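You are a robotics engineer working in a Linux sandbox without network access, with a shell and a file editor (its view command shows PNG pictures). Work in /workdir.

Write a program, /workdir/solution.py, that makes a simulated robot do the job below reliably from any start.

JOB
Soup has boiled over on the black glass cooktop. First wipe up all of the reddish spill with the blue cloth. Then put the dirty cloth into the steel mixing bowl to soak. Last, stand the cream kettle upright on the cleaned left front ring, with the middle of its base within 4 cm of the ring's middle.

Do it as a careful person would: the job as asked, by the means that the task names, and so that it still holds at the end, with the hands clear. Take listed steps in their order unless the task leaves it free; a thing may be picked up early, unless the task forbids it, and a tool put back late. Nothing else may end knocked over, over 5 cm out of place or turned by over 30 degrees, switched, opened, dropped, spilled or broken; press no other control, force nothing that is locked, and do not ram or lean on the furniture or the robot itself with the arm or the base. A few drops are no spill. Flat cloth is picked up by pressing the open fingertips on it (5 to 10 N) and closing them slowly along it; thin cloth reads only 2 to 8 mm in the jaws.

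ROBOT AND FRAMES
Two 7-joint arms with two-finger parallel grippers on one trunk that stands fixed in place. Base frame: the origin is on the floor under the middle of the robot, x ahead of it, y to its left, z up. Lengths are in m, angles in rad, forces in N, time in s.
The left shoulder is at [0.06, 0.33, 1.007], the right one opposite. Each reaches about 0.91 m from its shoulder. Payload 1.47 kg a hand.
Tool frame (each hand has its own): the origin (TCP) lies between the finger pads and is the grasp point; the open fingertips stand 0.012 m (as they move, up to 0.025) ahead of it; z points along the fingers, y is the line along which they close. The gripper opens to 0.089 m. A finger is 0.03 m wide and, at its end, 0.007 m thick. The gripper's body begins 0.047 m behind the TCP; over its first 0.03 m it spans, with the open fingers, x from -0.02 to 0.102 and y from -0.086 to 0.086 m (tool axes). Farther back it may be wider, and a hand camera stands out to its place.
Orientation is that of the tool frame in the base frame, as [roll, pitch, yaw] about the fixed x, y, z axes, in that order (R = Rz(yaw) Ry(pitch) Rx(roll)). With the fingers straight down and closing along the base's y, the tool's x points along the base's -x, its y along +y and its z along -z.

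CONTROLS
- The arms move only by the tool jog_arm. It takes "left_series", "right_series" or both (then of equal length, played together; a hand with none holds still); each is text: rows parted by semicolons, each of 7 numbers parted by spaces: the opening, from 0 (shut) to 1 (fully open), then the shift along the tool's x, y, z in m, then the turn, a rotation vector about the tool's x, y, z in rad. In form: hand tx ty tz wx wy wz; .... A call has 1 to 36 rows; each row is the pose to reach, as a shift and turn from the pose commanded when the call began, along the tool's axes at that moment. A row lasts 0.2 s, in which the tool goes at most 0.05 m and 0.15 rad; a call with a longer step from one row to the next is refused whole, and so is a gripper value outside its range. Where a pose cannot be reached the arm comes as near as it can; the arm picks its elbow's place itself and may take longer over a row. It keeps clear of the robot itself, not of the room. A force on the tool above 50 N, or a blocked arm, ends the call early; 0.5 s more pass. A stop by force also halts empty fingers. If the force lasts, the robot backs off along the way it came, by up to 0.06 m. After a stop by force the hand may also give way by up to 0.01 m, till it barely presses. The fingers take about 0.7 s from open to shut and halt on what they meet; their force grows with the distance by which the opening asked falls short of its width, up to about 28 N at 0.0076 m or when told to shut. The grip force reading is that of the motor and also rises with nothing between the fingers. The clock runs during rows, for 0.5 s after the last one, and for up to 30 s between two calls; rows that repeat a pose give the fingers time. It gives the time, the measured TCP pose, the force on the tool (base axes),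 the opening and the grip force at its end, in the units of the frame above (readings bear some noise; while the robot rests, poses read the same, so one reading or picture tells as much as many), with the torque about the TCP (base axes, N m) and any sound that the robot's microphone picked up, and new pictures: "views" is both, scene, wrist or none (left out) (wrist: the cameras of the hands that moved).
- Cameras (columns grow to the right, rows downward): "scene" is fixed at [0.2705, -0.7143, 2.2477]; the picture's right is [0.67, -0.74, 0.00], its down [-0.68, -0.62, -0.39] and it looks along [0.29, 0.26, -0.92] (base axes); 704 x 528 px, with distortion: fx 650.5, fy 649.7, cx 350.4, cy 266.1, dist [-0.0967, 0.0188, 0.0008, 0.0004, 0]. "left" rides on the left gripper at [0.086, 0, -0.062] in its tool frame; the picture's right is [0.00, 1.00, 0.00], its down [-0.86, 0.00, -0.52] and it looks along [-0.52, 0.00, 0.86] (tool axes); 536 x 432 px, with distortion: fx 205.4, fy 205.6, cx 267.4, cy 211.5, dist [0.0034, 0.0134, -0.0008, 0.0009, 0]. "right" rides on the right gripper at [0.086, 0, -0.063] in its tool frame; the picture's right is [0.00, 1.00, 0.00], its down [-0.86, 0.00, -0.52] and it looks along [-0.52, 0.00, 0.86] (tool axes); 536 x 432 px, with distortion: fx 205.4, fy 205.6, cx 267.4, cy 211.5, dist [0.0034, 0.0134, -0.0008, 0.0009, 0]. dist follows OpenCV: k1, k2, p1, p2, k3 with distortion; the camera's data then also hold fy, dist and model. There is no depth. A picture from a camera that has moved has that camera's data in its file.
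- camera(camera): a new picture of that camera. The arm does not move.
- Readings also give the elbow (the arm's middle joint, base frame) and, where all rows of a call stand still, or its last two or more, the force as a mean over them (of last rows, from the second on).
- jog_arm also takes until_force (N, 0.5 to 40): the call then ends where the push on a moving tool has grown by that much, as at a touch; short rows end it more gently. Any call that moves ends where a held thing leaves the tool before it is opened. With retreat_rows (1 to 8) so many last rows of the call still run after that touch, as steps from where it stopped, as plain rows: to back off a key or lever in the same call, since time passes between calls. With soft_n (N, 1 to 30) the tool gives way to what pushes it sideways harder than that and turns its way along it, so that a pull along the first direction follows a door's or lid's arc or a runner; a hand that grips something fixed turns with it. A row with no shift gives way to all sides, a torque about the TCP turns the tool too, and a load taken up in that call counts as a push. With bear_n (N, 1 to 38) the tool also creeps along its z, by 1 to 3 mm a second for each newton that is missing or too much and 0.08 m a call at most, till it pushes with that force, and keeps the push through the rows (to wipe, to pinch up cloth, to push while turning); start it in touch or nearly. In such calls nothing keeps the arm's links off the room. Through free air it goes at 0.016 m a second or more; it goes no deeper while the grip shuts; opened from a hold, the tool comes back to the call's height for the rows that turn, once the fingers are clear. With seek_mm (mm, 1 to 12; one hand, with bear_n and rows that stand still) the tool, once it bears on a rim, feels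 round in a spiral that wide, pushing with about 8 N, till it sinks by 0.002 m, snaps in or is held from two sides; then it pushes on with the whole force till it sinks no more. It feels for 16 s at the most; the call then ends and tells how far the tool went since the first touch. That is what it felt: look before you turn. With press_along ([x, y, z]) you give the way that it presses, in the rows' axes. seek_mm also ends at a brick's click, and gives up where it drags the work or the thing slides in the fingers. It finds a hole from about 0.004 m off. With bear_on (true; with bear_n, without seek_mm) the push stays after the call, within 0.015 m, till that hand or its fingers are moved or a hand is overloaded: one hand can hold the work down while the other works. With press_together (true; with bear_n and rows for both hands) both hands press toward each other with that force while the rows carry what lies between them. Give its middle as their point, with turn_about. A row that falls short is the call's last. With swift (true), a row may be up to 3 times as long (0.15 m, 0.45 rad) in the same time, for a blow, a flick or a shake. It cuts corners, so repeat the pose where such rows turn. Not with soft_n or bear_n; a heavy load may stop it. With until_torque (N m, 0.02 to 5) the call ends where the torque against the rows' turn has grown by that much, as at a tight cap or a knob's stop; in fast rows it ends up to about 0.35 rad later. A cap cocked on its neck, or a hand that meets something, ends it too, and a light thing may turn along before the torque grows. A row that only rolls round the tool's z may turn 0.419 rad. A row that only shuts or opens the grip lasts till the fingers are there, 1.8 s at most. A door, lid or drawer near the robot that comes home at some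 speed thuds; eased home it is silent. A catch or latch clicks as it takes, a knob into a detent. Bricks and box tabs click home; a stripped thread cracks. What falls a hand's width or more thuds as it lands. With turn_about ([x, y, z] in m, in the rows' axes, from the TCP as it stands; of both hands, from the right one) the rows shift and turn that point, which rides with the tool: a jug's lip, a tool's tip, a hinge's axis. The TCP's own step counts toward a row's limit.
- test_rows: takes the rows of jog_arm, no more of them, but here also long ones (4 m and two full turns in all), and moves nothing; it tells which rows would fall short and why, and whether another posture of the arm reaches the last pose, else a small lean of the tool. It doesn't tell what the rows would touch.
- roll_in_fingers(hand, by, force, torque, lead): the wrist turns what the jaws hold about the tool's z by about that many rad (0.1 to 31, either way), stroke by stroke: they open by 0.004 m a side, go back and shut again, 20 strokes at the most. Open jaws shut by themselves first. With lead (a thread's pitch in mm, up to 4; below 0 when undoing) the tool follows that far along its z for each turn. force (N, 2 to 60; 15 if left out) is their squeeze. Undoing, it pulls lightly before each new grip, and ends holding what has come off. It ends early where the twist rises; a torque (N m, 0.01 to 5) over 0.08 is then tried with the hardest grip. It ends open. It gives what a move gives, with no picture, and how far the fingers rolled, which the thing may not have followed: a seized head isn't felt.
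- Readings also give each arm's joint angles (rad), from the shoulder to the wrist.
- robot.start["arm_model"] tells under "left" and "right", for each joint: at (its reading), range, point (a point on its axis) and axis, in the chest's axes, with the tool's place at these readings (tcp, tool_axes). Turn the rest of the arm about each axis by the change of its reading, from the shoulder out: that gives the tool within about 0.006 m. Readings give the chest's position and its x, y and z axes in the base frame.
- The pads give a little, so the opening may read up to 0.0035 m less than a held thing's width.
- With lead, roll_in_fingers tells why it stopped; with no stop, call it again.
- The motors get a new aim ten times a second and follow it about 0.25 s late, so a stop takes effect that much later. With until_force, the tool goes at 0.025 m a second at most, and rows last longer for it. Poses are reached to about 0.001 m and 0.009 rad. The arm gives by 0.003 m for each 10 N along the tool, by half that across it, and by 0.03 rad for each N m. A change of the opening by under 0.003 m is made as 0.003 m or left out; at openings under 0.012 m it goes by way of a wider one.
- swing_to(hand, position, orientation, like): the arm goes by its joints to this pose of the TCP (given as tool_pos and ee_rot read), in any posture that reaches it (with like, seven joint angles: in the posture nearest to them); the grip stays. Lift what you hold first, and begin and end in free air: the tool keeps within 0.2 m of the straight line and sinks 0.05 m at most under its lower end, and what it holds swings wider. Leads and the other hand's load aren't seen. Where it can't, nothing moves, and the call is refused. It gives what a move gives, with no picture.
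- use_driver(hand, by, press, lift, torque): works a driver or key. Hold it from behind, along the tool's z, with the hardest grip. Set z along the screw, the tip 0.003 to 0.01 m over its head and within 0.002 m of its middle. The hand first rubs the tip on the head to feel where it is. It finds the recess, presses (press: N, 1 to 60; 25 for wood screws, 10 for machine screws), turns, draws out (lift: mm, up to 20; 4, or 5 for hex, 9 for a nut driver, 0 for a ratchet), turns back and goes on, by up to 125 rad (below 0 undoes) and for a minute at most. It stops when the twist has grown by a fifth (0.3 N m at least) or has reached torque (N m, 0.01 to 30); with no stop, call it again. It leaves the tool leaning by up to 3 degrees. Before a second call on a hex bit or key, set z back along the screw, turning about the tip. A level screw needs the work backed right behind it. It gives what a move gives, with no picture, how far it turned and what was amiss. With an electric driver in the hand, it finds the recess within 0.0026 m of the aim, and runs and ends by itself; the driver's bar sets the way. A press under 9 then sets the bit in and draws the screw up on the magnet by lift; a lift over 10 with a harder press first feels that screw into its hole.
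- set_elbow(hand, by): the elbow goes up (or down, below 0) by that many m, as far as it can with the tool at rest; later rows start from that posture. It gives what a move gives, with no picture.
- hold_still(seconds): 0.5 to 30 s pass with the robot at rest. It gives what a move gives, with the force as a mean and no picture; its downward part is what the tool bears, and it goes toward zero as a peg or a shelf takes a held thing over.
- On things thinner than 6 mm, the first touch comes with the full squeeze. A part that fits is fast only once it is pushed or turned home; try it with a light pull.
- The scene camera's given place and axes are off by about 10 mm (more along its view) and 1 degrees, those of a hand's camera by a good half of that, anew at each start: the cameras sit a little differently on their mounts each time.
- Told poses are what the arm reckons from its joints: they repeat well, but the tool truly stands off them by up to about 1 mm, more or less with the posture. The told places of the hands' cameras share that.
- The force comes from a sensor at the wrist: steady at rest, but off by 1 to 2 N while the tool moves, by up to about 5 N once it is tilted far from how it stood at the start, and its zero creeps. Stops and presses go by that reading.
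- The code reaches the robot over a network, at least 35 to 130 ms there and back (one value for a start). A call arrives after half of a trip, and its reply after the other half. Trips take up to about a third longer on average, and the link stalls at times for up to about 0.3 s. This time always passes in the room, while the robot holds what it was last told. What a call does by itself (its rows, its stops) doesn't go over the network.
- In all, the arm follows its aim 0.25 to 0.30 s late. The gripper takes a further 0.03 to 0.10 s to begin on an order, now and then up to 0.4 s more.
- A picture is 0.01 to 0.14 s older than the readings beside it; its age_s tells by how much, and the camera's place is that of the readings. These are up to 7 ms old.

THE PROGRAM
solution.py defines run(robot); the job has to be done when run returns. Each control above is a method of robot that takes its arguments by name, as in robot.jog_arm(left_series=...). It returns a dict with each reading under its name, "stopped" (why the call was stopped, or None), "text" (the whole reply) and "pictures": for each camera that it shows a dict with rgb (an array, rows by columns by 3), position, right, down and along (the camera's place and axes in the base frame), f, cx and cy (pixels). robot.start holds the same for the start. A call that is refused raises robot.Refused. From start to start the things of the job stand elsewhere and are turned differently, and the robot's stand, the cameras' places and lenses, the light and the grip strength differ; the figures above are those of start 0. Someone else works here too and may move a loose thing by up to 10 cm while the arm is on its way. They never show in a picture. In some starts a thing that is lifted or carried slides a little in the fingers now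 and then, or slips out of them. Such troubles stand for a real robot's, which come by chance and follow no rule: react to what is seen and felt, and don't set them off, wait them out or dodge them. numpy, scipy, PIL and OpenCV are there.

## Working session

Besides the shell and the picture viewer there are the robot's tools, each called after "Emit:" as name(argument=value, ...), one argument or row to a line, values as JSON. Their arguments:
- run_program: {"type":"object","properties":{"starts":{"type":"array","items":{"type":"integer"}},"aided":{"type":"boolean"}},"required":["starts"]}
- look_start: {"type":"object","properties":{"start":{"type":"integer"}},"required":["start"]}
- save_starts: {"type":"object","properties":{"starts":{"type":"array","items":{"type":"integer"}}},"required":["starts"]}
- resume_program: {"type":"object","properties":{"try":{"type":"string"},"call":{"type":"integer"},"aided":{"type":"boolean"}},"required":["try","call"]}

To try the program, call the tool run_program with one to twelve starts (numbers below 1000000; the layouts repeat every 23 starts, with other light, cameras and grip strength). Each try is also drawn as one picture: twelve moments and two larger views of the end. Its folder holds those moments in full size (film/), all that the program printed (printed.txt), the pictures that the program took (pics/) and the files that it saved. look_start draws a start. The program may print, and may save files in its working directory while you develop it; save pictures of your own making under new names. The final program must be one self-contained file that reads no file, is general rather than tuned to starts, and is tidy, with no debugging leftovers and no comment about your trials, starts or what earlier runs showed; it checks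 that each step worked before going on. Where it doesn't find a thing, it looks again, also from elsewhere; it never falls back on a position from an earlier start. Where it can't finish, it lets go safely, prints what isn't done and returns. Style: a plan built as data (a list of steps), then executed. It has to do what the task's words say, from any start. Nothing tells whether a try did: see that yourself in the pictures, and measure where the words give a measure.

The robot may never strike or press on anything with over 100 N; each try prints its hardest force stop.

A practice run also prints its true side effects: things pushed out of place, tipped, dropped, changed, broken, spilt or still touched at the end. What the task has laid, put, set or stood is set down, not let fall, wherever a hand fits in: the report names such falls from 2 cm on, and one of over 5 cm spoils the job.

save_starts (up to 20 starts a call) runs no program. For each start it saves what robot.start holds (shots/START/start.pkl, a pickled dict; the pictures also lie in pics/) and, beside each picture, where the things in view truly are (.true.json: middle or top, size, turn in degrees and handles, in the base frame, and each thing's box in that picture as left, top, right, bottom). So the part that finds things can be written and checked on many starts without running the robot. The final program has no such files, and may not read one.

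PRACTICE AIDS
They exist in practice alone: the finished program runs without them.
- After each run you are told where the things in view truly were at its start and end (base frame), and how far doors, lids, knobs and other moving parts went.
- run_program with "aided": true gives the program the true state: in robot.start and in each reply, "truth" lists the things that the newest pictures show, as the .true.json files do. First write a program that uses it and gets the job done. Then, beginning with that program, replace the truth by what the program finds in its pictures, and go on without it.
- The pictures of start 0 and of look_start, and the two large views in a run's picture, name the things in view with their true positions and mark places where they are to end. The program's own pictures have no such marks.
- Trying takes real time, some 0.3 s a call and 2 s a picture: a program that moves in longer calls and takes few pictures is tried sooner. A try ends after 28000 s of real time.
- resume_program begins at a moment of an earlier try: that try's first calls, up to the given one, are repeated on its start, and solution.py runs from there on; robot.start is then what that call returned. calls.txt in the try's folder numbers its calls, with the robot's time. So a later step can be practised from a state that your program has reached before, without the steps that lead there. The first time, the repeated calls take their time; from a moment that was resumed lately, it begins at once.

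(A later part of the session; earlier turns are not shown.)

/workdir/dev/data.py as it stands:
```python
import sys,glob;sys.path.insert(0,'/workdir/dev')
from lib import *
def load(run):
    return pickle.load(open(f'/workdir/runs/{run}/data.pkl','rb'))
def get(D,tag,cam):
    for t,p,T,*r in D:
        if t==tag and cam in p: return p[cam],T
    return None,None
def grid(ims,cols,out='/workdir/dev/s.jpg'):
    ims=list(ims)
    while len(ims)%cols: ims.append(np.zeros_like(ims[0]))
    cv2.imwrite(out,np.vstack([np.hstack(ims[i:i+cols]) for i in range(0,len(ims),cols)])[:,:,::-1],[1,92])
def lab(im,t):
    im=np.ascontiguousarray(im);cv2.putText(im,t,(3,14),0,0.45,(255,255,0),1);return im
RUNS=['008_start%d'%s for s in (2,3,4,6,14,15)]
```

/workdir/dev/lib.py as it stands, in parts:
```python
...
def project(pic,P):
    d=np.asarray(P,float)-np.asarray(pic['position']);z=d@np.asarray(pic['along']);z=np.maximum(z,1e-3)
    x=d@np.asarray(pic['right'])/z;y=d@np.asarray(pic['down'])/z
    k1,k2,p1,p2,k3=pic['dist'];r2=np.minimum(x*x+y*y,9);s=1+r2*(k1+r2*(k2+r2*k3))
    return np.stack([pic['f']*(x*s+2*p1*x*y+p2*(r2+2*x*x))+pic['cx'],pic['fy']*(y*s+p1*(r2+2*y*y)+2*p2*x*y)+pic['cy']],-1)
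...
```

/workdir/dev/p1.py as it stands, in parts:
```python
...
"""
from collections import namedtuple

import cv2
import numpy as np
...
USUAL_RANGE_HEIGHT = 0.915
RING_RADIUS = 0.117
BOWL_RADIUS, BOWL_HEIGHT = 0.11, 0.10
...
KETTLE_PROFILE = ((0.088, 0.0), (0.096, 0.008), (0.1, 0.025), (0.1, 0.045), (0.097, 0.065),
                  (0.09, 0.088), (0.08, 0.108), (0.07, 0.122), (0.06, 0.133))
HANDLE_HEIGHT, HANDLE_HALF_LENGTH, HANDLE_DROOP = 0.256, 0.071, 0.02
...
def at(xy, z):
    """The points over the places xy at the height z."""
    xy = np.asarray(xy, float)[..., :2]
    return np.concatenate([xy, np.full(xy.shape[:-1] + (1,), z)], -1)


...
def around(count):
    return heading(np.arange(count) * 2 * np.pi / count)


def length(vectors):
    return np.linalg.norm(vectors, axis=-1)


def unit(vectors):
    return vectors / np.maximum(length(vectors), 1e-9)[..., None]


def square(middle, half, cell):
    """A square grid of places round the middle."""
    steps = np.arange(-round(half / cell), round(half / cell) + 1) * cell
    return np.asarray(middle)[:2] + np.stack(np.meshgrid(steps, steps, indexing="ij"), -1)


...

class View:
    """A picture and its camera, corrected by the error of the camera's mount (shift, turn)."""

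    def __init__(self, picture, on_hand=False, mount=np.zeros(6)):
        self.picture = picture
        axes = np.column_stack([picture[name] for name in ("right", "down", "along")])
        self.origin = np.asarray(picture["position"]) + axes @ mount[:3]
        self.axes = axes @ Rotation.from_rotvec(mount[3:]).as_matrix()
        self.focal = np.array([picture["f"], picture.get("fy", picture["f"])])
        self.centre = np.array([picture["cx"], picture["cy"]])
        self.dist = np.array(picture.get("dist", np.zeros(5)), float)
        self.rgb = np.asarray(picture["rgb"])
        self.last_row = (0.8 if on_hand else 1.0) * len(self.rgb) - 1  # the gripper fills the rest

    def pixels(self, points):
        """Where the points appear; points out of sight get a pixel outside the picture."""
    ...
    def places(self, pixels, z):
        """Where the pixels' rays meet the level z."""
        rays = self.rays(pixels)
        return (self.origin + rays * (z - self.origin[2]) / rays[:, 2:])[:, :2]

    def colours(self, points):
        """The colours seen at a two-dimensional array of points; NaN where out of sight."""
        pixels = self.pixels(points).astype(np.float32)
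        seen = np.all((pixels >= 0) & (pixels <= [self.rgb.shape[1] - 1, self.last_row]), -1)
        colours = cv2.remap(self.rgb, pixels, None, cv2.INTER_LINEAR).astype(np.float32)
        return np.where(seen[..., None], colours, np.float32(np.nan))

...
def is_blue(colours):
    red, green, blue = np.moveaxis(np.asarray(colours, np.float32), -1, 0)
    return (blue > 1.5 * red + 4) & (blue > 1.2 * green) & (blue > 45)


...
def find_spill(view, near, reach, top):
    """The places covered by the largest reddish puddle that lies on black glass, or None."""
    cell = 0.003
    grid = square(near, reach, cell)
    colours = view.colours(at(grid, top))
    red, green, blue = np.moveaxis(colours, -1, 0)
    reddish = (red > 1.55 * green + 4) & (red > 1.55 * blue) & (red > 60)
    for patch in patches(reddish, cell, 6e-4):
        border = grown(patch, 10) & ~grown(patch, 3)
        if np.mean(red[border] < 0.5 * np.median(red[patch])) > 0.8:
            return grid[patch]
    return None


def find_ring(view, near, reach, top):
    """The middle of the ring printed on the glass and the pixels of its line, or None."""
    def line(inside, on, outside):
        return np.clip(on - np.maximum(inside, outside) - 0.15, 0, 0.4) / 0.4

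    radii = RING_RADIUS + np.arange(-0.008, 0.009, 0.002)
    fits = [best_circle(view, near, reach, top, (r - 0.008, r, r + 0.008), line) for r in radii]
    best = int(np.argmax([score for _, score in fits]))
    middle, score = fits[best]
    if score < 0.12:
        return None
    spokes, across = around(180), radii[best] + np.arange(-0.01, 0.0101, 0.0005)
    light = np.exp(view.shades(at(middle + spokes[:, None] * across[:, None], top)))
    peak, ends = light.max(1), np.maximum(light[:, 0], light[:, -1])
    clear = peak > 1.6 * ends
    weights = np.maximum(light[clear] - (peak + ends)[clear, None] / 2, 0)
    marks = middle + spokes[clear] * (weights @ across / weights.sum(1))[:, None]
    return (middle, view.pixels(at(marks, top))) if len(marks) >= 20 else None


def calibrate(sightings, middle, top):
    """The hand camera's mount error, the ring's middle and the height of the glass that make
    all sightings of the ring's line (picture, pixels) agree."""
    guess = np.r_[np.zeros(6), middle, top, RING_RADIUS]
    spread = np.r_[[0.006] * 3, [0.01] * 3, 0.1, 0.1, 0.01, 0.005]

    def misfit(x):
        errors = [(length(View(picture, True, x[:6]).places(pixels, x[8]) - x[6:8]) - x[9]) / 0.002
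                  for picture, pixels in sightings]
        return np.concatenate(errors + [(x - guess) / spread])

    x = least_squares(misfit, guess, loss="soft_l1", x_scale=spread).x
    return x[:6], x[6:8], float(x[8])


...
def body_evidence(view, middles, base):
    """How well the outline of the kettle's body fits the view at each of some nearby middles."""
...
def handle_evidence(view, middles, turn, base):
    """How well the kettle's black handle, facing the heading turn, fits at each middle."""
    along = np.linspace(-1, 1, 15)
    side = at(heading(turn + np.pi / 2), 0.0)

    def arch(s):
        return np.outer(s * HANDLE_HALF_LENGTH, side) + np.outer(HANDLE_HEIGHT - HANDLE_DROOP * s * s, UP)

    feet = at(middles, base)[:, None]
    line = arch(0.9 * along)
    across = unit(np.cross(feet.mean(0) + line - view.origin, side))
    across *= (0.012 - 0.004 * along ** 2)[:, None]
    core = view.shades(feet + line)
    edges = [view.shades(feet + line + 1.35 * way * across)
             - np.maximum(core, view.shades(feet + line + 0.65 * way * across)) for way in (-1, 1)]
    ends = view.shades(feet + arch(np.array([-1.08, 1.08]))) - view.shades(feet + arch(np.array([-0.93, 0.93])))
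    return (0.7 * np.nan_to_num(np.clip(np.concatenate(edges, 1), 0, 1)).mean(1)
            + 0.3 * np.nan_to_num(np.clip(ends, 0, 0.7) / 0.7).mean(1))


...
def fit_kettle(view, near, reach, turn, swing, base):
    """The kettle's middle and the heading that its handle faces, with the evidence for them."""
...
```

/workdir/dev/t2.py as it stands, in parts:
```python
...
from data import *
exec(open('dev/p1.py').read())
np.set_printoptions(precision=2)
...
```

```bash
cd /workdir; python3 - <<'E'
s=open('dev/p1.py').read()
s=s.replace('''        self.rgb = np.asarray(picture["rgb"])
''','''        self.rgb = balanced(picture["rgb"])
''')
s=s.replace('''class View:
''','''def balanced(rgb):
    """The picture without its colour cast: its light, pale parts come out neutral."""
    rgb = np.asarray(rgb, np.float32)
    sample = rgb[::4, ::4].reshape(-1, 3) + 1
    low, high = sample.min(1), sample.max(1)
    pale = sample[(low > np.percentile(low, 80)) & (high < 250) & (high < 1.5 * low)]
    return rgb / np.median(pale / pale.mean(1, keepdims=True), 0) if len(pale) > 50 else rgb


class View:
''')
s=s.replace("cv2.INTER_LINEAR).astype(np.float32)","cv2.INTER_LINEAR)")
s=s.replace("(blue > 1.5 * red + 4) & (blue > 1.2 * green) & (blue > 45)","(blue > 1.4 * red + 6) & (blue > 1.2 * green) & (blue > 45)")
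s=s.replace("(red > 1.55 * green + 4) & (red > 1.55 * blue) & (red > 60)","(red > 1.35 * green + 5) & (red > 1.45 * blue) & (red > 45)")
open('dev/p1.py','w').write(s)
E
cat > dev/t3.py <<'E'
import sys,time;sys.path.insert(0,'dev')
from data import *
exec(open('dev/p1.py').read())
np.set_printoptions(precision=1)
top=.915
for r in ['009_start%d'%s for s in (2,3,14,15)]:
    D=load(r);S={}
    for tag in ('survey','c0','c1','c2','c3'):
        p,T=get(D,tag,'right');ring=np.array(T['left front ring']['top'][:2]);m,px=find_ring(View(p,True),ring+.01,.05,top);S[tag]=(p,px)
    for combo in [('survey','c1','c2'),('survey','c1','c2','c3'),('survey','c0','c1','c2','c3')]:
        t=time.time();mount,mid,z=calibrate([S[k] for k in combo],ring+.01,top)
        print(r,combo,mount*1e3,(mid-ring)*1e3,round((z-top)*1e3,1),[len(S[k][1]) for k in combo],round(time.time()-t,1))
        out=[]
        for tag in ('v1','k2','k3','k4'):
            p,T=get(D,tag,'right');v=View(p,True,mount);H=np.array(T['stovetop kettle']['handles'][0][:2]);k=fit_kettle(v,H+.02,0.12 if tag<'k3' or tag=='v1' else .03,0,0.6,z);out.append('%s %s %d %.2f %.2f'%(tag,(k.middle-H)*1e3,np.degrees(k.turn),k.body,k.handle))
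        print('    ',*out,sep=' | ')
E
python3 dev/t3.py
```

```text
009_start2 ('survey', 'c1', 'c2') [ -1.9   7.   -8.9  35.5   8.3 -14.2] [-3.2 -1.1] 6.5 [108, 71, 72] 1.7
     | v1 [-21.  -2.] 0 0.53 0.99 | k2 [-42. -19.] -40 0.19 0.75 | k3 [38. 36.] 21 0.28 0.41 | k4 [55. 33.] -43 0.22 0.25
009_start2 ('survey', 'c1', 'c2', 'c3') [ -0.6   0.9  -0.   25.8   3.6 -13. ] [-1.1 -1.2] 2.8 [108, 71, 72, 57] 2.3
     | v1 [-12.  -2.] 0 0.53 0.99 | k2 [-12.  -8.] -31 0.24 0.87 | k3 [-17. -12.] -28 0.13 0.83 | k4 [-8. -8.] -18 0.07 0.55
009_start2 ('survey', 'c0', 'c1', 'c2', 'c3') [ -0.9   0.6   0.4  24.5   4.2 -10.8] [-1.  -1.1] 2.3 [108, 70, 71, 72, 57] 2.8
     | v1 [-12.  -2.] 0 0.53 0.99 | k2 [-13.  -4.] -6 0.21 0.93 | k3 [-17. -11.] -24 0.14 0.86 | k4 [ -5. -12.] -20 0.06 0.66
009_start3 ('survey', 'c1', 'c2') [ -4.3   0.5 -13.4   1.   -0.5   6.6] [ 0.3 -1.9] 1.3 [96, 108, 116] 1.6
     | v1 [-8. -2.] 0 0.52 0.99 | k2 [-7. -4.] -6 0.26 0.97 | k3 [-12.  -6.] -5 0.14 0.93 | k4 [ -1. -10.] -14 0.06 0.87
009_start3 ('survey', 'c1', 'c2', 'c3') [ -3.9   0.6 -13.2   1.6  -1.3   4.8] [ 0.3 -1.9] 1.1 [96, 108, 116, 64] 2.8
     | v1 [-8. -2.] 0 0.52 0.99 | k2 [-6. -4.] -6 0.26 0.97 | k3 [-3. -9.] -24 0.15 0.87 | k4 [  0. -11.] -16 0.05 0.87
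009_start3 ('survey', 'c0', 'c1', 'c2', 'c3') [ -4.    0.4 -13.4   0.8  -1.3   6.1] [ 0.3 -1.8] 1.3 [96, 109, 108, 116, 64] 3.2
     | v1 [-8. -2.] 0 0.52 0.99 | k2 [-7. -4.] -6 0.26 0.96 | k3 [-3. -9.] -24 0.15 0.87 | k4 [  0. -11.] -16 0.05 0.88
009_start14 ('survey', 'c1', 'c2') [ 7.1 -1.1 -6.4  0.2 13.7  0.7] [-0.3  2.1] 3.0 [110, 107, 111] 1.6
     | v1 [-9.  3.] -3 0.52 0.98 | k2 [-6. -1.] -29 0.29 0.84 | k3 [-5. -3.] -22 0.14 0.87 | k4 [-3. -1.] -16 0.05 0.79
009_start14 ('survey', 'c1', 'c2', 'c3') [ 6.2 -2.7 -6.3 -4.  15.7  3.3] [-0.3  2.1] 2.3 [110, 107, 111, 60] 2.0
     | v1 [-8.  3.] -1 0.52 0.99 | k2 [-7.  1.] -8 0.29 0.93 | k3 [-6. -4.] -20 0.15 0.93 | k4 [-1. -5.] -13 0.06 0.88
009_start14 ('survey', 'c0', 'c1', 'c2', 'c3') [ 6.3 -2.8 -6.1 -4.3 15.5  3.8] [-0.2  2.1] 2.1 [110, 113, 107, 111, 60] 2.4
     | v1 [-8.  3.] -1 0.52 0.98 | k2 [-7.  1.] -8 0.29 0.95 | k3 [-7. -4.] -20 0.15 0.93 | k4 [ 0. -5.] -13 0.06 0.88
009_start15 ('survey', 'c1', 'c2') [ 5.6 17.2  9.1 37.2 -3.5  0.5] [-3.4 -1. ] 11.1 [74, 72, 72] 1.7
     | v1 [-40.  -4.] -8 0.30 0.81 | k2 [-46.  14.] -34 0.20 0.26 | k3 [39. 36.] -6 0.28 0.20 | k4 [54. 34.] -40 0.20 0.24
009_start15 ('survey', 'c1', 'c2', 'c3') [ 6.1 16.7  9.3 36.5 -4.1 -2.8] [-3.4 -1. ] 10.5 [74, 72, 72, 48] 2.5
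     | v1 [-39.  -4.] -6 0.29 0.85 | k2 [25. 41.] -46 0.23 0.29 | k3 [58. 39.] 39 0.22 0.41 | k4 [62. 33.] -41 0.20 0.24
009_start15 ('survey', 'c0', 'c1', 'c2', 'c3') [ 4.5 15.   8.6 30.3  0.4  0.3] [-3.2 -0.8] 9.1 [74, 74, 72, 72, 48] 2.9
     | v1 [-14.  -1.] -21 0.53 0.46 | k2 [27. 28.] -42 0.23 0.33 | k3 [42. 35.] 21 0.27 0.40 | k4 [58. 35.] -32 0.20 0.28
```

```bash
cd /workdir; cat > dev/t4.py <<'E'
import sys,time;sys.path.insert(0,'dev')
from data import *
exec(open('dev/p1.py').read())
np.set_printoptions(precision=1)
top=.915;ims=[]
for r in ['009_start%d'%s for s in (14,15)]:
    D=load(r);S={}
    for tag in ('survey','c0','c1','c2','c3'):
        p,T=get(D,tag,'right');ring=np.array(T['left front ring']['top'][:2]);v=View(p,True);m,px=find_ring(v,ring+.01,.05,top);S[tag]=(p,px)
    mount,mid,z=calibrate(list(S.values()),ring+.01,top)
    for tag,(p,px) in S.items():
        v=View(p,True,mount);P=v.places(px,z)-mid;rr=length(P)
        im=np.clip(np.nan_to_num(v.colours(at(square(mid,.16,.001),z)))*1.6,0,255).astype(np.uint8).copy()
        Q=unit(P)*(0.08+(rr-np.median(rr))*10)[:,None]
        cv2.circle(im,(160,160),80,(0,90,0),1)
        for q in Q: cv2.circle(im,(int(160+q[1]*1e3),int(160+q[0]*1e3)),1,(255,255,0),-1)
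        ims.append(lab(im[::-1,::-1],r[4:]+tag+' %.1f'%(np.median(rr)*1e3)))
grid(ims,5)
E
python3 dev/t4.py
```

```text
(no output)
```

View /workdir/dev/s.jpg

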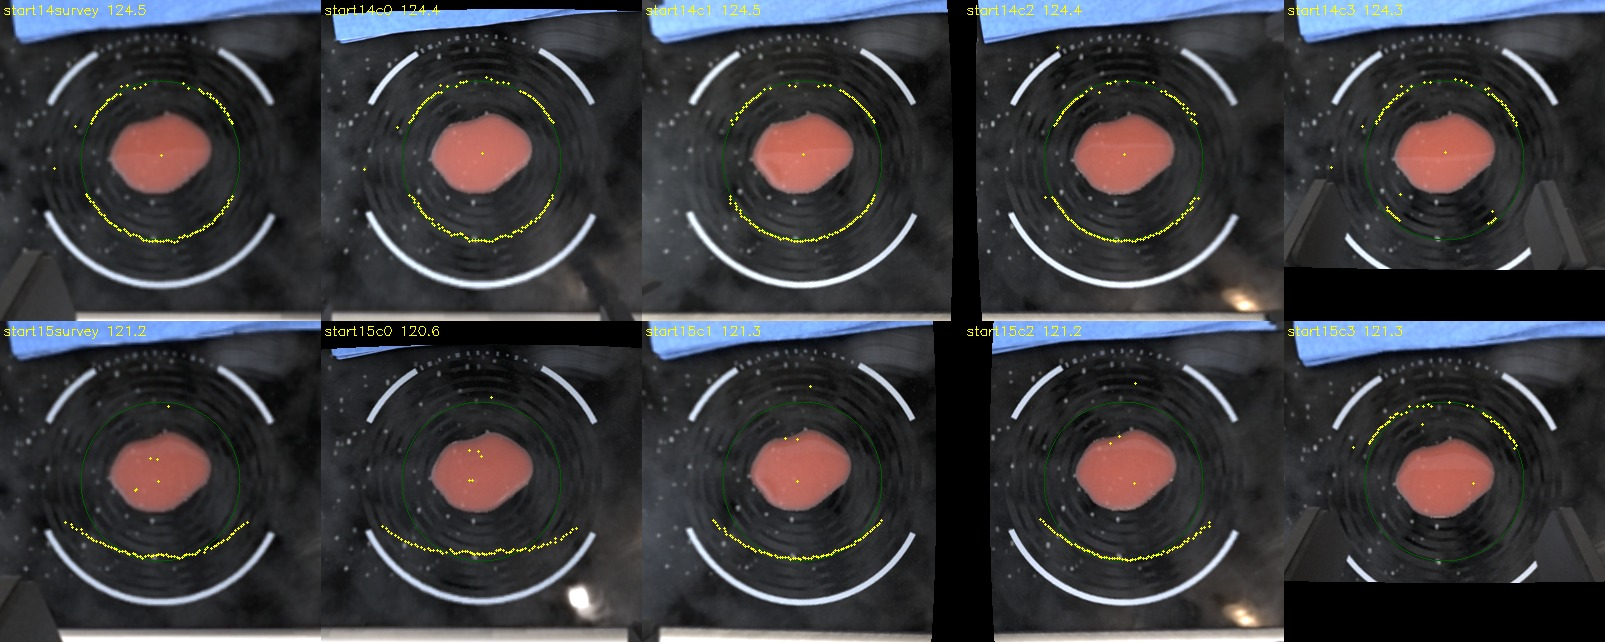

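```bash
cd /workdir; sed -i 's/^RING_RADIUS = 0.117/RING_RADIUS = 0.125/; s/np.arange(-0.008, 0.009, 0.002)/np.arange(-0.01, 0.011, 0.002)/; s/0.1, 0.1, 0.01, 0.005\]/0.1, 0.1, 0.01, 0.002]/' dev/p1.py
python3 - <<'E'
s=open('/workdir/dev/p1.py').read()
s=s.replace('''        self.rgb = balanced(picture["rgb"])
        self.last_row = (0.8 if on_hand else 1.0) * len(self.rgb) - 1  # the gripper fills the rest
''','''        self.last_row = (0.8 if on_hand else 1.0) * len(picture["rgb"]) - 1  # then comes the gripper

    @cached_property
    def rgb(self):
        return balanced(self.picture["rgb"])
''').replace("from collections import namedtuple\n","from collections import namedtuple\nfrom functools import cached_property\n")
open('/workdir/dev/p1.py','w').write(s)
E
sed -i "s/for combo in \[.*\]:/for combo in [('survey','c1','c2'),('survey','c1','c2','c3')]:/" dev/t3.py; python3 dev/t3.py
cat > dev/t5.py <<'E'
import sys,time;sys.path.insert(0,'dev')
from data import *
exec(open('dev/p1.py').read())
top=.915;ims=[]
for r in ['009_start%d'%s for s in (14,)]:
    D=load(r);S={}
    for tag in ('survey','c0','c1','c2','c3'):
        p,T=get(D,tag,'right');ring=np.array(T['left front ring']['top'][:2]);v=View(p,True);m,px=find_ring(v,ring+.01,.05,top);S[tag]=(p,px)
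    mount,mid,z=calibrate(list(S.values()),ring+.01,top)
    for tag in ('v1','k2','k4'):
        p,T=get(D,tag,'right');v=View(p,True,mount);H=np.array(T['stovetop kettle']['handles'][0][:2]);sc=1.25
        im=cv2.resize(p['rgb'],None,fx=sc,fy=sc,interpolation=cv2.INTER_CUBIC)
        P=np.concatenate([at(H+rr*around(40),zz+top) for rr,zz in KETTLE_PROFILE]);uv=project(p,P)*0+np.clip(v.pixels(P),-10,1e4);uv=uv[uv[:,0]>-9]
        cv2.polylines(im,[cv2.convexHull(((uv+.5)*sc-.5).astype(np.int32))],True,(255,0,0),1)
        s=np.linspace(-1,1,15)
        for w in (-1,0,1):
          for q in v.pixels(np.c_[s*0+H[0],H[1]+s*HANDLE_HALF_LENGTH,top+HANDLE_HEIGHT-HANDLE_DROOP*s*s+w*(0.012-0.004*s*s)]): cv2.circle(im,tuple(((q+.5)*sc-.5).round().astype(int)),1,(0,255,0),-1)
        ims.append(im)
grid(ims,3)
E
python3 dev/t5.py
```

```text
009_start2 ('survey', 'c1', 'c2') [-0.9 -2.9  5.  18.2  2.4 -3.6] [ 0.5 -0.9] 1.2 [105, 107, 113] 0.0
     | v1 [-8. -1.] 0 0.53 0.99 | k2 [-8. -3.] -6 0.24 0.99 | k3 [-12.  -4.] -7 0.10 0.96 | k4 [  0. -17.] -18 0.04 0.77
009_start2 ('survey', 'c1', 'c2', 'c3') [-0.2 -2.6  5.  19.6  0.9 -7.3] [ 0.5 -0.9] 0.9 [105, 107, 113, 52] 0.0
     | v1 [-8. -1.] -1 0.53 0.97 | k2 [-7. -3.] -6 0.24 0.98 | k3 [-11. -10.] -21 0.13 0.87 | k4 [ 2. -9.] -20 0.06 0.72
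009_start3 ('survey', 'c1', 'c2') [ -4.2   0.3 -13.5   0.7  -0.6   6. ] [ 0.3 -1.9] 1.1 [96, 108, 116] 0.0
     | v1 [-8. -2.] 0 0.52 0.98 | k2 [-5. -4.] -6 0.26 0.97 | k3 [-12.  -7.] -5 0.15 0.92 | k4 [ -1. -10.] -14 0.06 0.87
009_start3 ('survey', 'c1', 'c2', 'c3') [ -3.9   0.6 -13.3   1.5  -1.2   4.8] [ 0.3 -1.9] 1.1 [96, 108, 116, 64] 0.0
     | v1 [-8. -2.] 0 0.52 0.99 | k2 [-6. -4.] -6 0.26 0.97 | k3 [-3. -9.] -24 0.15 0.87 | k4 [  0. -11.] -16 0.05 0.87
009_start14 ('survey', 'c1', 'c2') [ 7.1 -1.3 -6.5 -0.2 13.7  0.1] [-0.3  2.1] 2.7 [110, 107, 111] 0.0
     | v1 [-9.  3.] -1 0.52 0.98 | k2 [-7. -2.] -30 0.29 0.85 | k3 [-5. -3.] -22 0.14 0.89 | k4 [-3. -2.] -16 0.05 0.81
009_start14 ('survey', 'c1', 'c2', 'c3') [ 6.2 -2.7 -6.5 -4.1 15.8  3.3] [-0.3  2.1] 2.2 [110, 107, 111, 60] 0.0
     | v1 [-8.  3.] -1 0.52 0.99 | k2 [-7.  1.] -8 0.29 0.94 | k3 [-7. -4.] -20 0.15 0.93 | k4 [-1. -5.] -13 0.06 0.88
009_start15 ('survey', 'c1', 'c2') [ 2.6  1.8 13.6  0.4  7.3 -0.8] [ 1.6 -0.7] 1.5 [107, 109, 109] 0.0
     | v1 [-7. -1.] -1 0.52 0.99 | k2 [-8. -3.] -8 0.24 0.98 | k3 [-9. -8.] -20 0.12 0.88 | k4 [ 2. -6.] -19 0.07 0.72
009_start15 ('survey', 'c1', 'c2', 'c3') [ 2.8  1.7 13.8  0.3  6.9 -2. ] [ 1.6 -0.7] 1.3 [107, 109, 109, 58] 0.0
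     | v1 [-7. -1.] 0 0.52 0.99 | k2 [-7. -3.] -6 0.24 0.98 | k3 [-10.  -8.] -22 0.12 0.87 | k4 [ 2. -6.] -19 0.07 0.73
```

View /workdir/dev/s.jpg

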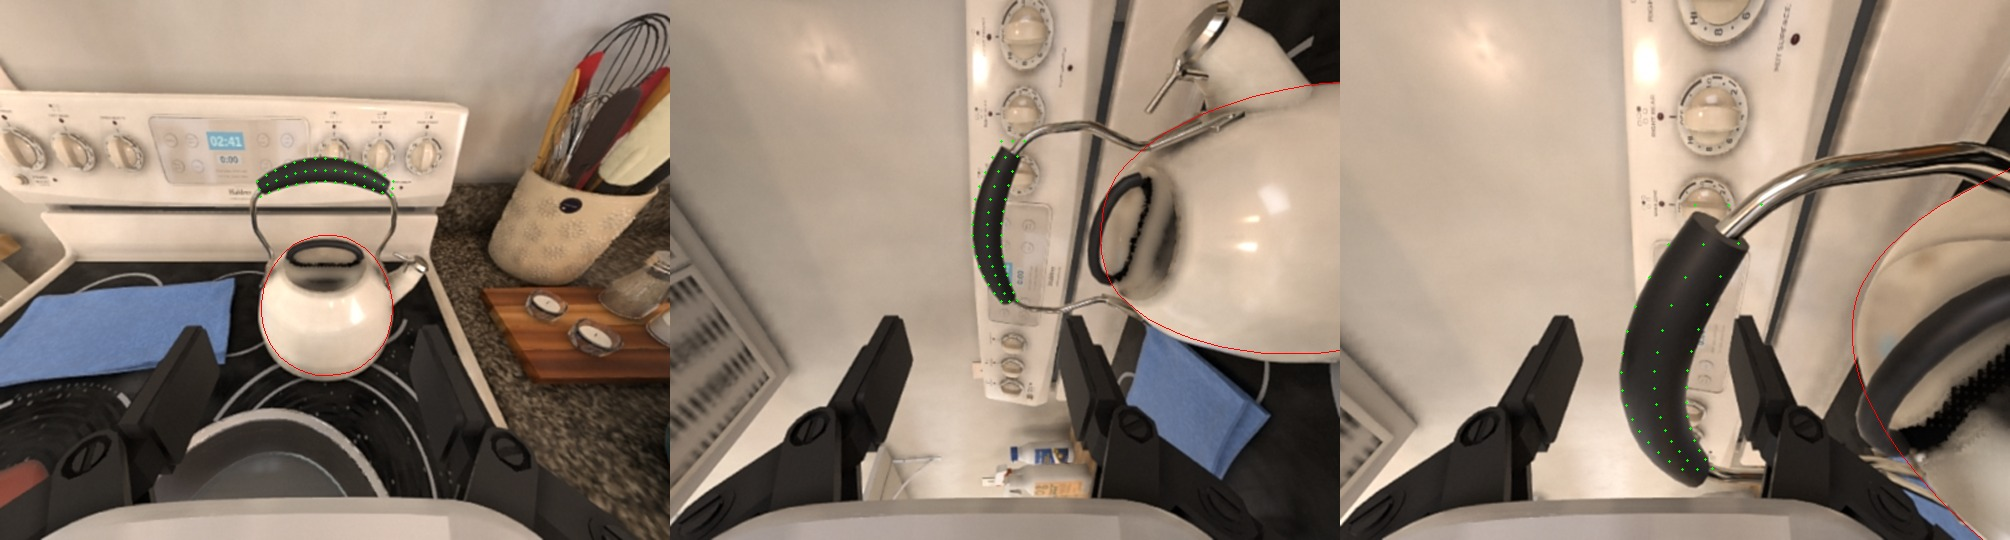

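```bash
cd /workdir; cat > dev/t6.py <<'E'
import sys,time;sys.path.insert(0,'dev')
from data import *
from scipy.optimize import minimize
src=open('dev/p1.py').read().replace('(0.012 - 0.004 * along ** 2)','(HR0 - HR1 * along ** 2)')
HR0,HR1=.012,.004
exec(src)
np.set_printoptions(precision=4)
top=.915;V=[]
for r in ['009_start%d'%s for s in (2,3,14,15)]:
    D=load(r);S={}
    for tag in ('survey','c1','c2'):
        p,T=get(D,tag,'right');ring=np.array(T['left front ring']['top'][:2]);v=View(p,True);m,px=find_ring(v,ring+.01,.05,top);S[tag]=(p,px)
    mount,mid,z=calibrate(list(S.values()),ring+.01,top)
    for tag in ('survey','v1','k2','k3','k4'):
        p,T=get(D,tag,'right');V.append((tag,View(p,True,mount),np.array(T['stovetop kettle']['handles'][0][:2]),z))
zs=[0.002,0.012,0.03,0.05,0.07,0.09,0.11,0.125,0.135]
def fb(x):
    global KETTLE_PROFILE
    KETTLE_PROFILE=tuple(zip(x,zs))
    tot=0
    for tag,v,H,z in V:
        if tag in('survey','v1','k2'):
            surface = np.concatenate([at(radius * around(40), zz) for radius, zz in KETTLE_PROFILE])
            tot+=body_evidence(v,H[None],z)[0]
    return -tot+300*np.sum(np.diff(x,2).clip(0)**2)
r=minimize(fb,[.097,.1,.1005,.099,.096,.09,.08,.07,.06],method='Powell',bounds=[(.05,.103)]*9,options=dict(maxfev=1500,xtol=1e-3));print(r.x,r.fun);fb(r.x)
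def fh(x):
    global HANDLE_HEIGHT,HANDLE_HALF_LENGTH,HANDLE_DROOP,HR0,HR1
    HANDLE_HEIGHT,HANDLE_HALF_LENGTH,HANDLE_DROOP,HR0,HR1=x
    return -np.mean([handle_evidence(v,H[None]+[[dx,dy] for dx,dy in ((0,0),(.002,0),(-.002,0),(0,.002),(0,-.002))],0,z+dz).mean() for tag,v,H,z in V if tag!='survey' for dz in(-.0015,.0015)])
x0=np.array([.255,.068,.019,.012,.003]);r=minimize(fh,x0,method='Nelder-Mead',options=dict(maxfev=250,initial_simplex=np.vstack([x0,x0+np.eye(5)*.002])));print(r.x,r.fun);fh(r.x)
np.set_printoptions(precision=0)
for tag,v,H,z in V:
    k=fit_kettle(v,H+.02,.12 if tag!='k4' else .04,0,0.6 if tag in('v1','k2') else 0,z);print('%s %s %d %.2f %.2f'%(tag,(k.middle-H)*1e3,np.degrees(k.turn),k.body,k.handle),end='\n' if tag=='k4' else ' | ')
E
python3 dev/t6.py
```

```text
[0.1012 0.1018 0.1025 0.1025 0.0975 0.0921 0.0778 0.0673 0.0511] -5.6272981311102335
[0.2538 0.069  0.0194 0.0126 0.0027] -0.8482886552810669
survey [-2.  0.] 0 0.66 0.00 | v1 [-2.  0.] -1 0.57 1.00 | k2 [-5. -3.] -5 0.24 0.99 | k3 [-6. -3.] 0 0.11 1.00 | k4 [ 3. -4.] 0 0.06 0.57
survey [-1.  0.] 0 0.66 0.00 | v1 [-1. -2.] 0 0.56 0.99 | k2 [-3. -4.] -4 0.27 0.99 | k3 [-6. -4.] 0 0.13 1.00 | k4 [ 2. -3.] 0 0.05 0.74
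survey [-1.  5.] 0 0.66 0.00 | v1 [-1.  3.] -2 0.57 0.98 | k2 [-4.  0.] -2 0.26 0.99 | k3 [-6.  0.] 0 0.12 0.97 | k4 [-1.  1.] 0 0.06 0.66
survey [1. 0.] 0 0.65 0.00 | v1 [0. 0.] -2 0.56 0.99 | k2 [-4. -3.] -2 0.24 0.99 | k3 [-2. -2.] 0 0.11 1.00 | k4 [ 0. -2.] 0 0.07 0.54
```

```bash
cd /workdir; cat dev/p1.py
```

```text
"""Wipe the spill off the cooktop, put the cloth to soak and stand the kettle on the cleaned ring.

The right hand does the work. The left hand waits beside the range and lends its camera.
"""
from collections import namedtuple
from functools import cached_property

import cv2
import numpy as np
from scipy.optimize import least_squares
from scipy.spatial.transform import Rotation

# Sizes of the things, in m; heights count from the glass.
USUAL_RANGE_HEIGHT = 0.915
RING_RADIUS = 0.125
BOWL_RADIUS, BOWL_HEIGHT = 0.11, 0.10
KETTLE_RADIUS = 0.10
KETTLE_PROFILE = ((0.088, 0.0), (0.096, 0.008), (0.1, 0.025), (0.1, 0.045), (0.097, 0.065),
                  (0.09, 0.088), (0.08, 0.108), (0.07, 0.122), (0.06, 0.133))
HANDLE_HEIGHT, HANDLE_HALF_LENGTH, HANDLE_DROOP = 0.256, 0.071, 0.02

UP = np.array([0.0, 0.0, 1.0])


class Trouble(Exception):
    """A step did not work as planned."""


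# ---------------------------------------------------------------- geometry

def at(xy, z):
    """The points over the places xy at the height z."""
    xy = np.asarray(xy, float)[..., :2]
    return np.concatenate([xy, np.full(xy.shape[:-1] + (1,), z)], -1)


def heading(angle):
    """The level unit vectors of these headings."""
    return np.stack([np.cos(angle), np.sin(angle)], -1)


def around(count):
    return heading(np.arange(count) * 2 * np.pi / count)


def length(vectors):
    return np.linalg.norm(vectors, axis=-1)


def unit(vectors):
    return vectors / np.maximum(length(vectors), 1e-9)[..., None]


def square(middle, half, cell):
    """A square grid of places round the middle."""
    steps = np.arange(-round(half / cell), round(half / cell) + 1) * cell
    return np.asarray(middle)[:2] + np.stack(np.meshgrid(steps, steps, indexing="ij"), -1)


# ---------------------------------------------------------------- seeing

def balanced(rgb):
    """The picture without its colour cast: its light, pale parts come out neutral."""
    rgb = np.asarray(rgb, np.float32)
    sample = rgb[::4, ::4].reshape(-1, 3) + 1
    low, high = sample.min(1), sample.max(1)
    pale = sample[(low > np.percentile(low, 80)) & (high < 250) & (high < 1.5 * low)]
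    return rgb / np.median(pale / pale.mean(1, keepdims=True), 0) if len(pale) > 50 else rgb


class View:
    """A picture and its camera, corrected by the error of the camera's mount (shift, turn)."""

    def __init__(self, picture, on_hand=False, mount=np.zeros(6)):
        self.picture = picture
        axes = np.column_stack([picture[name] for name in ("right", "down", "along")])
        self.origin = np.asarray(picture["position"]) + axes @ mount[:3]
        self.axes = axes @ Rotation.from_rotvec(mount[3:]).as_matrix()
        self.focal = np.array([picture["f"], picture.get("fy", picture["f"])])
        self.centre = np.array([picture["cx"], picture["cy"]])
        self.dist = np.array(picture.get("dist", np.zeros(5)), float)
        self.last_row = (0.8 if on_hand else 1.0) * len(picture["rgb"]) - 1  # then comes the gripper

    @cached_property
    def rgb(self):
        return balanced(self.picture["rgb"])

    def pixels(self, points):
        """Where the points appear; points out of sight get a pixel outside the picture."""
        local = (np.asarray(points) - self.origin) @ self.axes
        x, y = np.moveaxis(local[..., :2] / np.maximum(local[..., 2:], 1e-3), -1, 0)
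        k1, k2, p1, p2, k3 = self.dist
        r2 = x * x + y * y
        gain = 1 + r2 * (k1 + r2 * (k2 + r2 * k3))
        bent = np.stack([x * gain + 2 * p1 * x * y + p2 * (r2 + 2 * x * x),
                         y * gain + 2 * p2 * x * y + p1 * (r2 + 2 * y * y)], -1)
        corner = 1.7 * np.sum((self.centre / self.focal) ** 2)
        return np.where((r2 < corner)[..., None], bent * self.focal + self.centre, -10.0)

    def rays(self, pixels):
        flat = ((np.asarray(pixels, float) - self.centre) / self.focal).reshape(-1, 1, 2)
        straight = cv2.undistortPoints(flat, np.eye(3), self.dist)[:, 0]
        return unit(at(straight, 1.0) @ self.axes.T)

    def places(self, pixels, z):
        """Where the pixels' rays meet the level z."""
        rays = self.rays(pixels)
        return (self.origin + rays * (z - self.origin[2]) / rays[:, 2:])[:, :2]

    def colours(self, points):
        """The colours seen at a two-dimensional array of points; NaN where out of sight."""
        pixels = self.pixels(points).astype(np.float32)
        seen = np.all((pixels >= 0) & (pixels <= [self.rgb.shape[1] - 1, self.last_row]), -1)
        colours = cv2.remap(self.rgb, pixels, None, cv2.INTER_LINEAR)
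        return np.where(seen[..., None], colours, np.float32(np.nan))

    def shades(self, points):
        """The logarithm of the brightness at the points, so that contrasts outlast exposure."""
        return np.log(self.colours(points).mean(-1) + 12)


def patches(mask, cell, least_area):
    """The connected parts of a mask from that area on, the largest first."""
    count, labels, stats, _ = cv2.connectedComponentsWithStats(mask.astype(np.uint8))
    areas = stats[:, cv2.CC_STAT_AREA] * cell ** 2
    return [labels == k for k in sorted(range(1, count), key=lambda k: -areas[k])
            if areas[k] >= least_area]


def grown(mask, cells):
    disc = cv2.getStructuringElement(cv2.MORPH_ELLIPSE, (2 * cells + 1, 2 * cells + 1))
    return cv2.dilate(mask.astype(np.uint8), disc) > 0


def is_blue(colours):
    red, green, blue = np.moveaxis(np.asarray(colours, np.float32), -1, 0)
    return (blue > 1.4 * red + 6) & (blue > 1.2 * green) & (blue > 45)


def best_circle(view, near, reach, z, radii, evidence, cell=0.002):
    """The best middle for a level circle, and its score. Along each spoke, evidence judges
    the shades at the radii."""
    margin = int(np.ceil(max(radii) / cell)) + 1
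    grid = square(near, reach + margin * cell, cell)
    shades = view.shades(at(grid, z))
    size = len(grid) - 2 * margin
    score = np.zeros((size, size), np.float32)
    spokes = around(72)
    for spoke in spokes:
        corners = margin + np.rint(np.outer(radii, spoke) / cell).astype(int)
        score += np.nan_to_num(evidence(*[shades[i:i + size, j:j + size] for i, j in corners]))
    score = cv2.GaussianBlur(score / len(spokes), (0, 0), 0.8)
    i, j = np.unravel_index(np.argmax(score), score.shape)
    return grid[i + margin, j + margin], float(score[i, j])


def find_spill(view, near, reach, top):
    """The places covered by the largest reddish puddle that lies on black glass, or None."""
    cell = 0.003
    grid = square(near, reach, cell)
    colours = view.colours(at(grid, top))
    red, green, blue = np.moveaxis(colours, -1, 0)
    reddish = (red > 1.35 * green + 5) & (red > 1.45 * blue) & (red > 45)
    for patch in patches(reddish, cell, 6e-4):
        border = grown(patch, 10) & ~grown(patch, 3)
        if np.mean(red[border] < 0.5 * np.median(red[patch])) > 0.8:
            return grid[patch]
    return None


def find_ring(view, near, reach, top):
    """The middle of the ring printed on the glass and the pixels of its line, or None."""
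    def line(inside, on, outside):
        return np.clip(on - np.maximum(inside, outside) - 0.15, 0, 0.4) / 0.4

    radii = RING_RADIUS + np.arange(-0.01, 0.011, 0.002)
    fits = [best_circle(view, near, reach, top, (r - 0.008, r, r + 0.008), line) for r in radii]
    best = int(np.argmax([score for _, score in fits]))
    middle, score = fits[best]
    if score < 0.12:
        return None
    spokes, across = around(180), radii[best] + np.arange(-0.01, 0.0101, 0.0005)
    light = np.exp(view.shades(at(middle + spokes[:, None] * across[:, None], top)))
    peak, ends = light.max(1), np.maximum(light[:, 0], light[:, -1])
    clear = peak > 1.6 * ends
    weights = np.maximum(light[clear] - (peak + ends)[clear, None] / 2, 0)
    marks = middle + spokes[clear] * (weights @ across / weights.sum(1))[:, None]
    return (middle, view.pixels(at(marks, top))) if len(marks) >= 20 else None


def calibrate(sightings, middle, top):
    """The hand camera's mount error, the ring's middle and the height of the glass that make
    all sightings of the ring's line (picture, pixels) agree."""
    guess = np.r_[np.zeros(6), middle, top, RING_RADIUS]
    spread = np.r_[[0.006] * 3, [0.01] * 3, 0.1, 0.1, 0.01, 0.002]

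    def misfit(x):
        errors = [(length(View(picture, True, x[:6]).places(pixels, x[8]) - x[6:8]) - x[9]) / 0.002
                  for picture, pixels in sightings]
        return np.concatenate(errors + [(x - guess) / spread])

    x = least_squares(misfit, guess, loss="soft_l1", x_scale=spread).x
    return x[:6], x[6:8], float(x[8])


def find_cloth(view, near, reach, z):
    """The places covered by the blue cloth if it lies at about the level z, or None."""
    cell = 0.003
    grid = square(near, reach, cell)
    blue = is_blue(view.colours(at(grid, z)))
    found = patches(grown(blue, 2), cell, 25e-4)
    return grid[found[0] & blue] if found else None


def find_bowl(view, near, reach, top):
    """The middle of the steel bowl, or None."""
    def rim(deep, wall, lip, edge, outside, beyond):
        step = np.clip(np.abs(edge - outside) - 0.1, 0, 0.5) / 0.5
        wide = np.clip(np.minimum(wall, lip) - np.minimum(outside, beyond), 0, 0.3) / 0.3
        return step * (0.3 + 0.7 * wide) * (deep < white - 0.4)

    white = np.log(np.percentile(view.rgb.mean(-1), 95) + 12)
    radii = BOWL_RADIUS + np.array([-0.035, -0.016, -0.008, -0.004, 0.004, 0.01])
    middle, score = best_circle(view, near, reach, top + BOWL_HEIGHT, radii, rim)
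    return middle, score


def spot_kettle(view, near, reach, top):
    """Roughly where the kettle's cream body stands out from the black glass, or None."""
    def body(core, inside, outside):
        return np.clip(np.minimum(core, inside) - outside - 0.4, 0, 0.6) / 0.6

    radii = KETTLE_RADIUS * np.array([0.7, 0.92, 1.15])
    middle, score = best_circle(view, near, reach, top + 0.035, radii, body, cell=0.004)
    return middle, score


def body_evidence(view, middles, base):
    """How well the outline of the kettle's body fits the view at each of some nearby middles."""
    surface = np.concatenate([at(radius * around(40), z) for radius, z in KETTLE_PROFILE])
    local = (at(middles.mean(0), base) + surface - view.origin) @ view.axes
    flat = (local[:, :2] / np.maximum(local[:, 2:], 1e-3)).astype(np.float32)
    outline = surface[cv2.convexHull(flat, returnPoints=False)[:, 0]]
    sight = unit(at(middles.mean(0), base) + outline - view.origin)
    outward = outline - 0.04 * UP
    outward = unit(outward - sight * np.sum(outward * sight, 1, keepdims=True))
    points = at(middles, base)[:, None] + outline
    return sum(np.nan_to_num(np.clip(view.shades(points - gap * outward)
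                                     - view.shades(points + gap * outward), 0, 1)).mean(1)
               for gap in (0.002, 0.005, 0.012)) / 3


def handle_evidence(view, middles, turn, base):
    """How well the kettle's black handle, facing the heading turn, fits at each middle."""
    along = np.linspace(-1, 1, 15)
    side = at(heading(turn + np.pi / 2), 0.0)

    def arch(s):
        return np.outer(s * HANDLE_HALF_LENGTH, side) + np.outer(HANDLE_HEIGHT - HANDLE_DROOP * s * s, UP)

    feet = at(middles, base)[:, None]
    line = arch(0.9 * along)
    across = unit(np.cross(feet.mean(0) + line - view.origin, side))
    across *= (0.012 - 0.004 * along ** 2)[:, None]
    core = view.shades(feet + line)
    edges = [view.shades(feet + line + 1.35 * way * across)
             - np.maximum(core, view.shades(feet + line + 0.65 * way * across)) for way in (-1, 1)]
    ends = view.shades(feet + arch(np.array([-1.08, 1.08]))) - view.shades(feet + arch(np.array([-0.93, 0.93])))
    return (0.7 * np.nan_to_num(np.clip(np.concatenate(edges, 1), 0, 1)).mean(1)
            + 0.3 * np.nan_to_num(np.clip(ends, 0, 0.7) / 0.7).mean(1))


Kettle = namedtuple("Kettle", "middle turn body handle")


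def fit_kettle(view, near, reach, turn, swing, base):
    """The kettle's middle and the heading that its handle faces, with the evidence for them."""
    for cell, turn_step in ((0.006, 0.12), (0.002, 0.05), (0.001, 0.03)):
        middles = square(near, reach, cell).reshape(-1, 2)
        turns = turn + np.arange(-round(swing / turn_step), round(swing / turn_step) + 1) * turn_step
        body = body_evidence(view, middles, base)
        handle = np.array([handle_evidence(view, middles, t, base) for t in turns])
        i, j = np.unravel_index(np.argmax(2 * body + handle), handle.shape)
        near, turn, reach, swing = middles[j], turns[i], 3 * cell, min(swing, 2 * turn_step)
    return Kettle(near, float(turn), float(body[j]), float(handle[i, j]))
```

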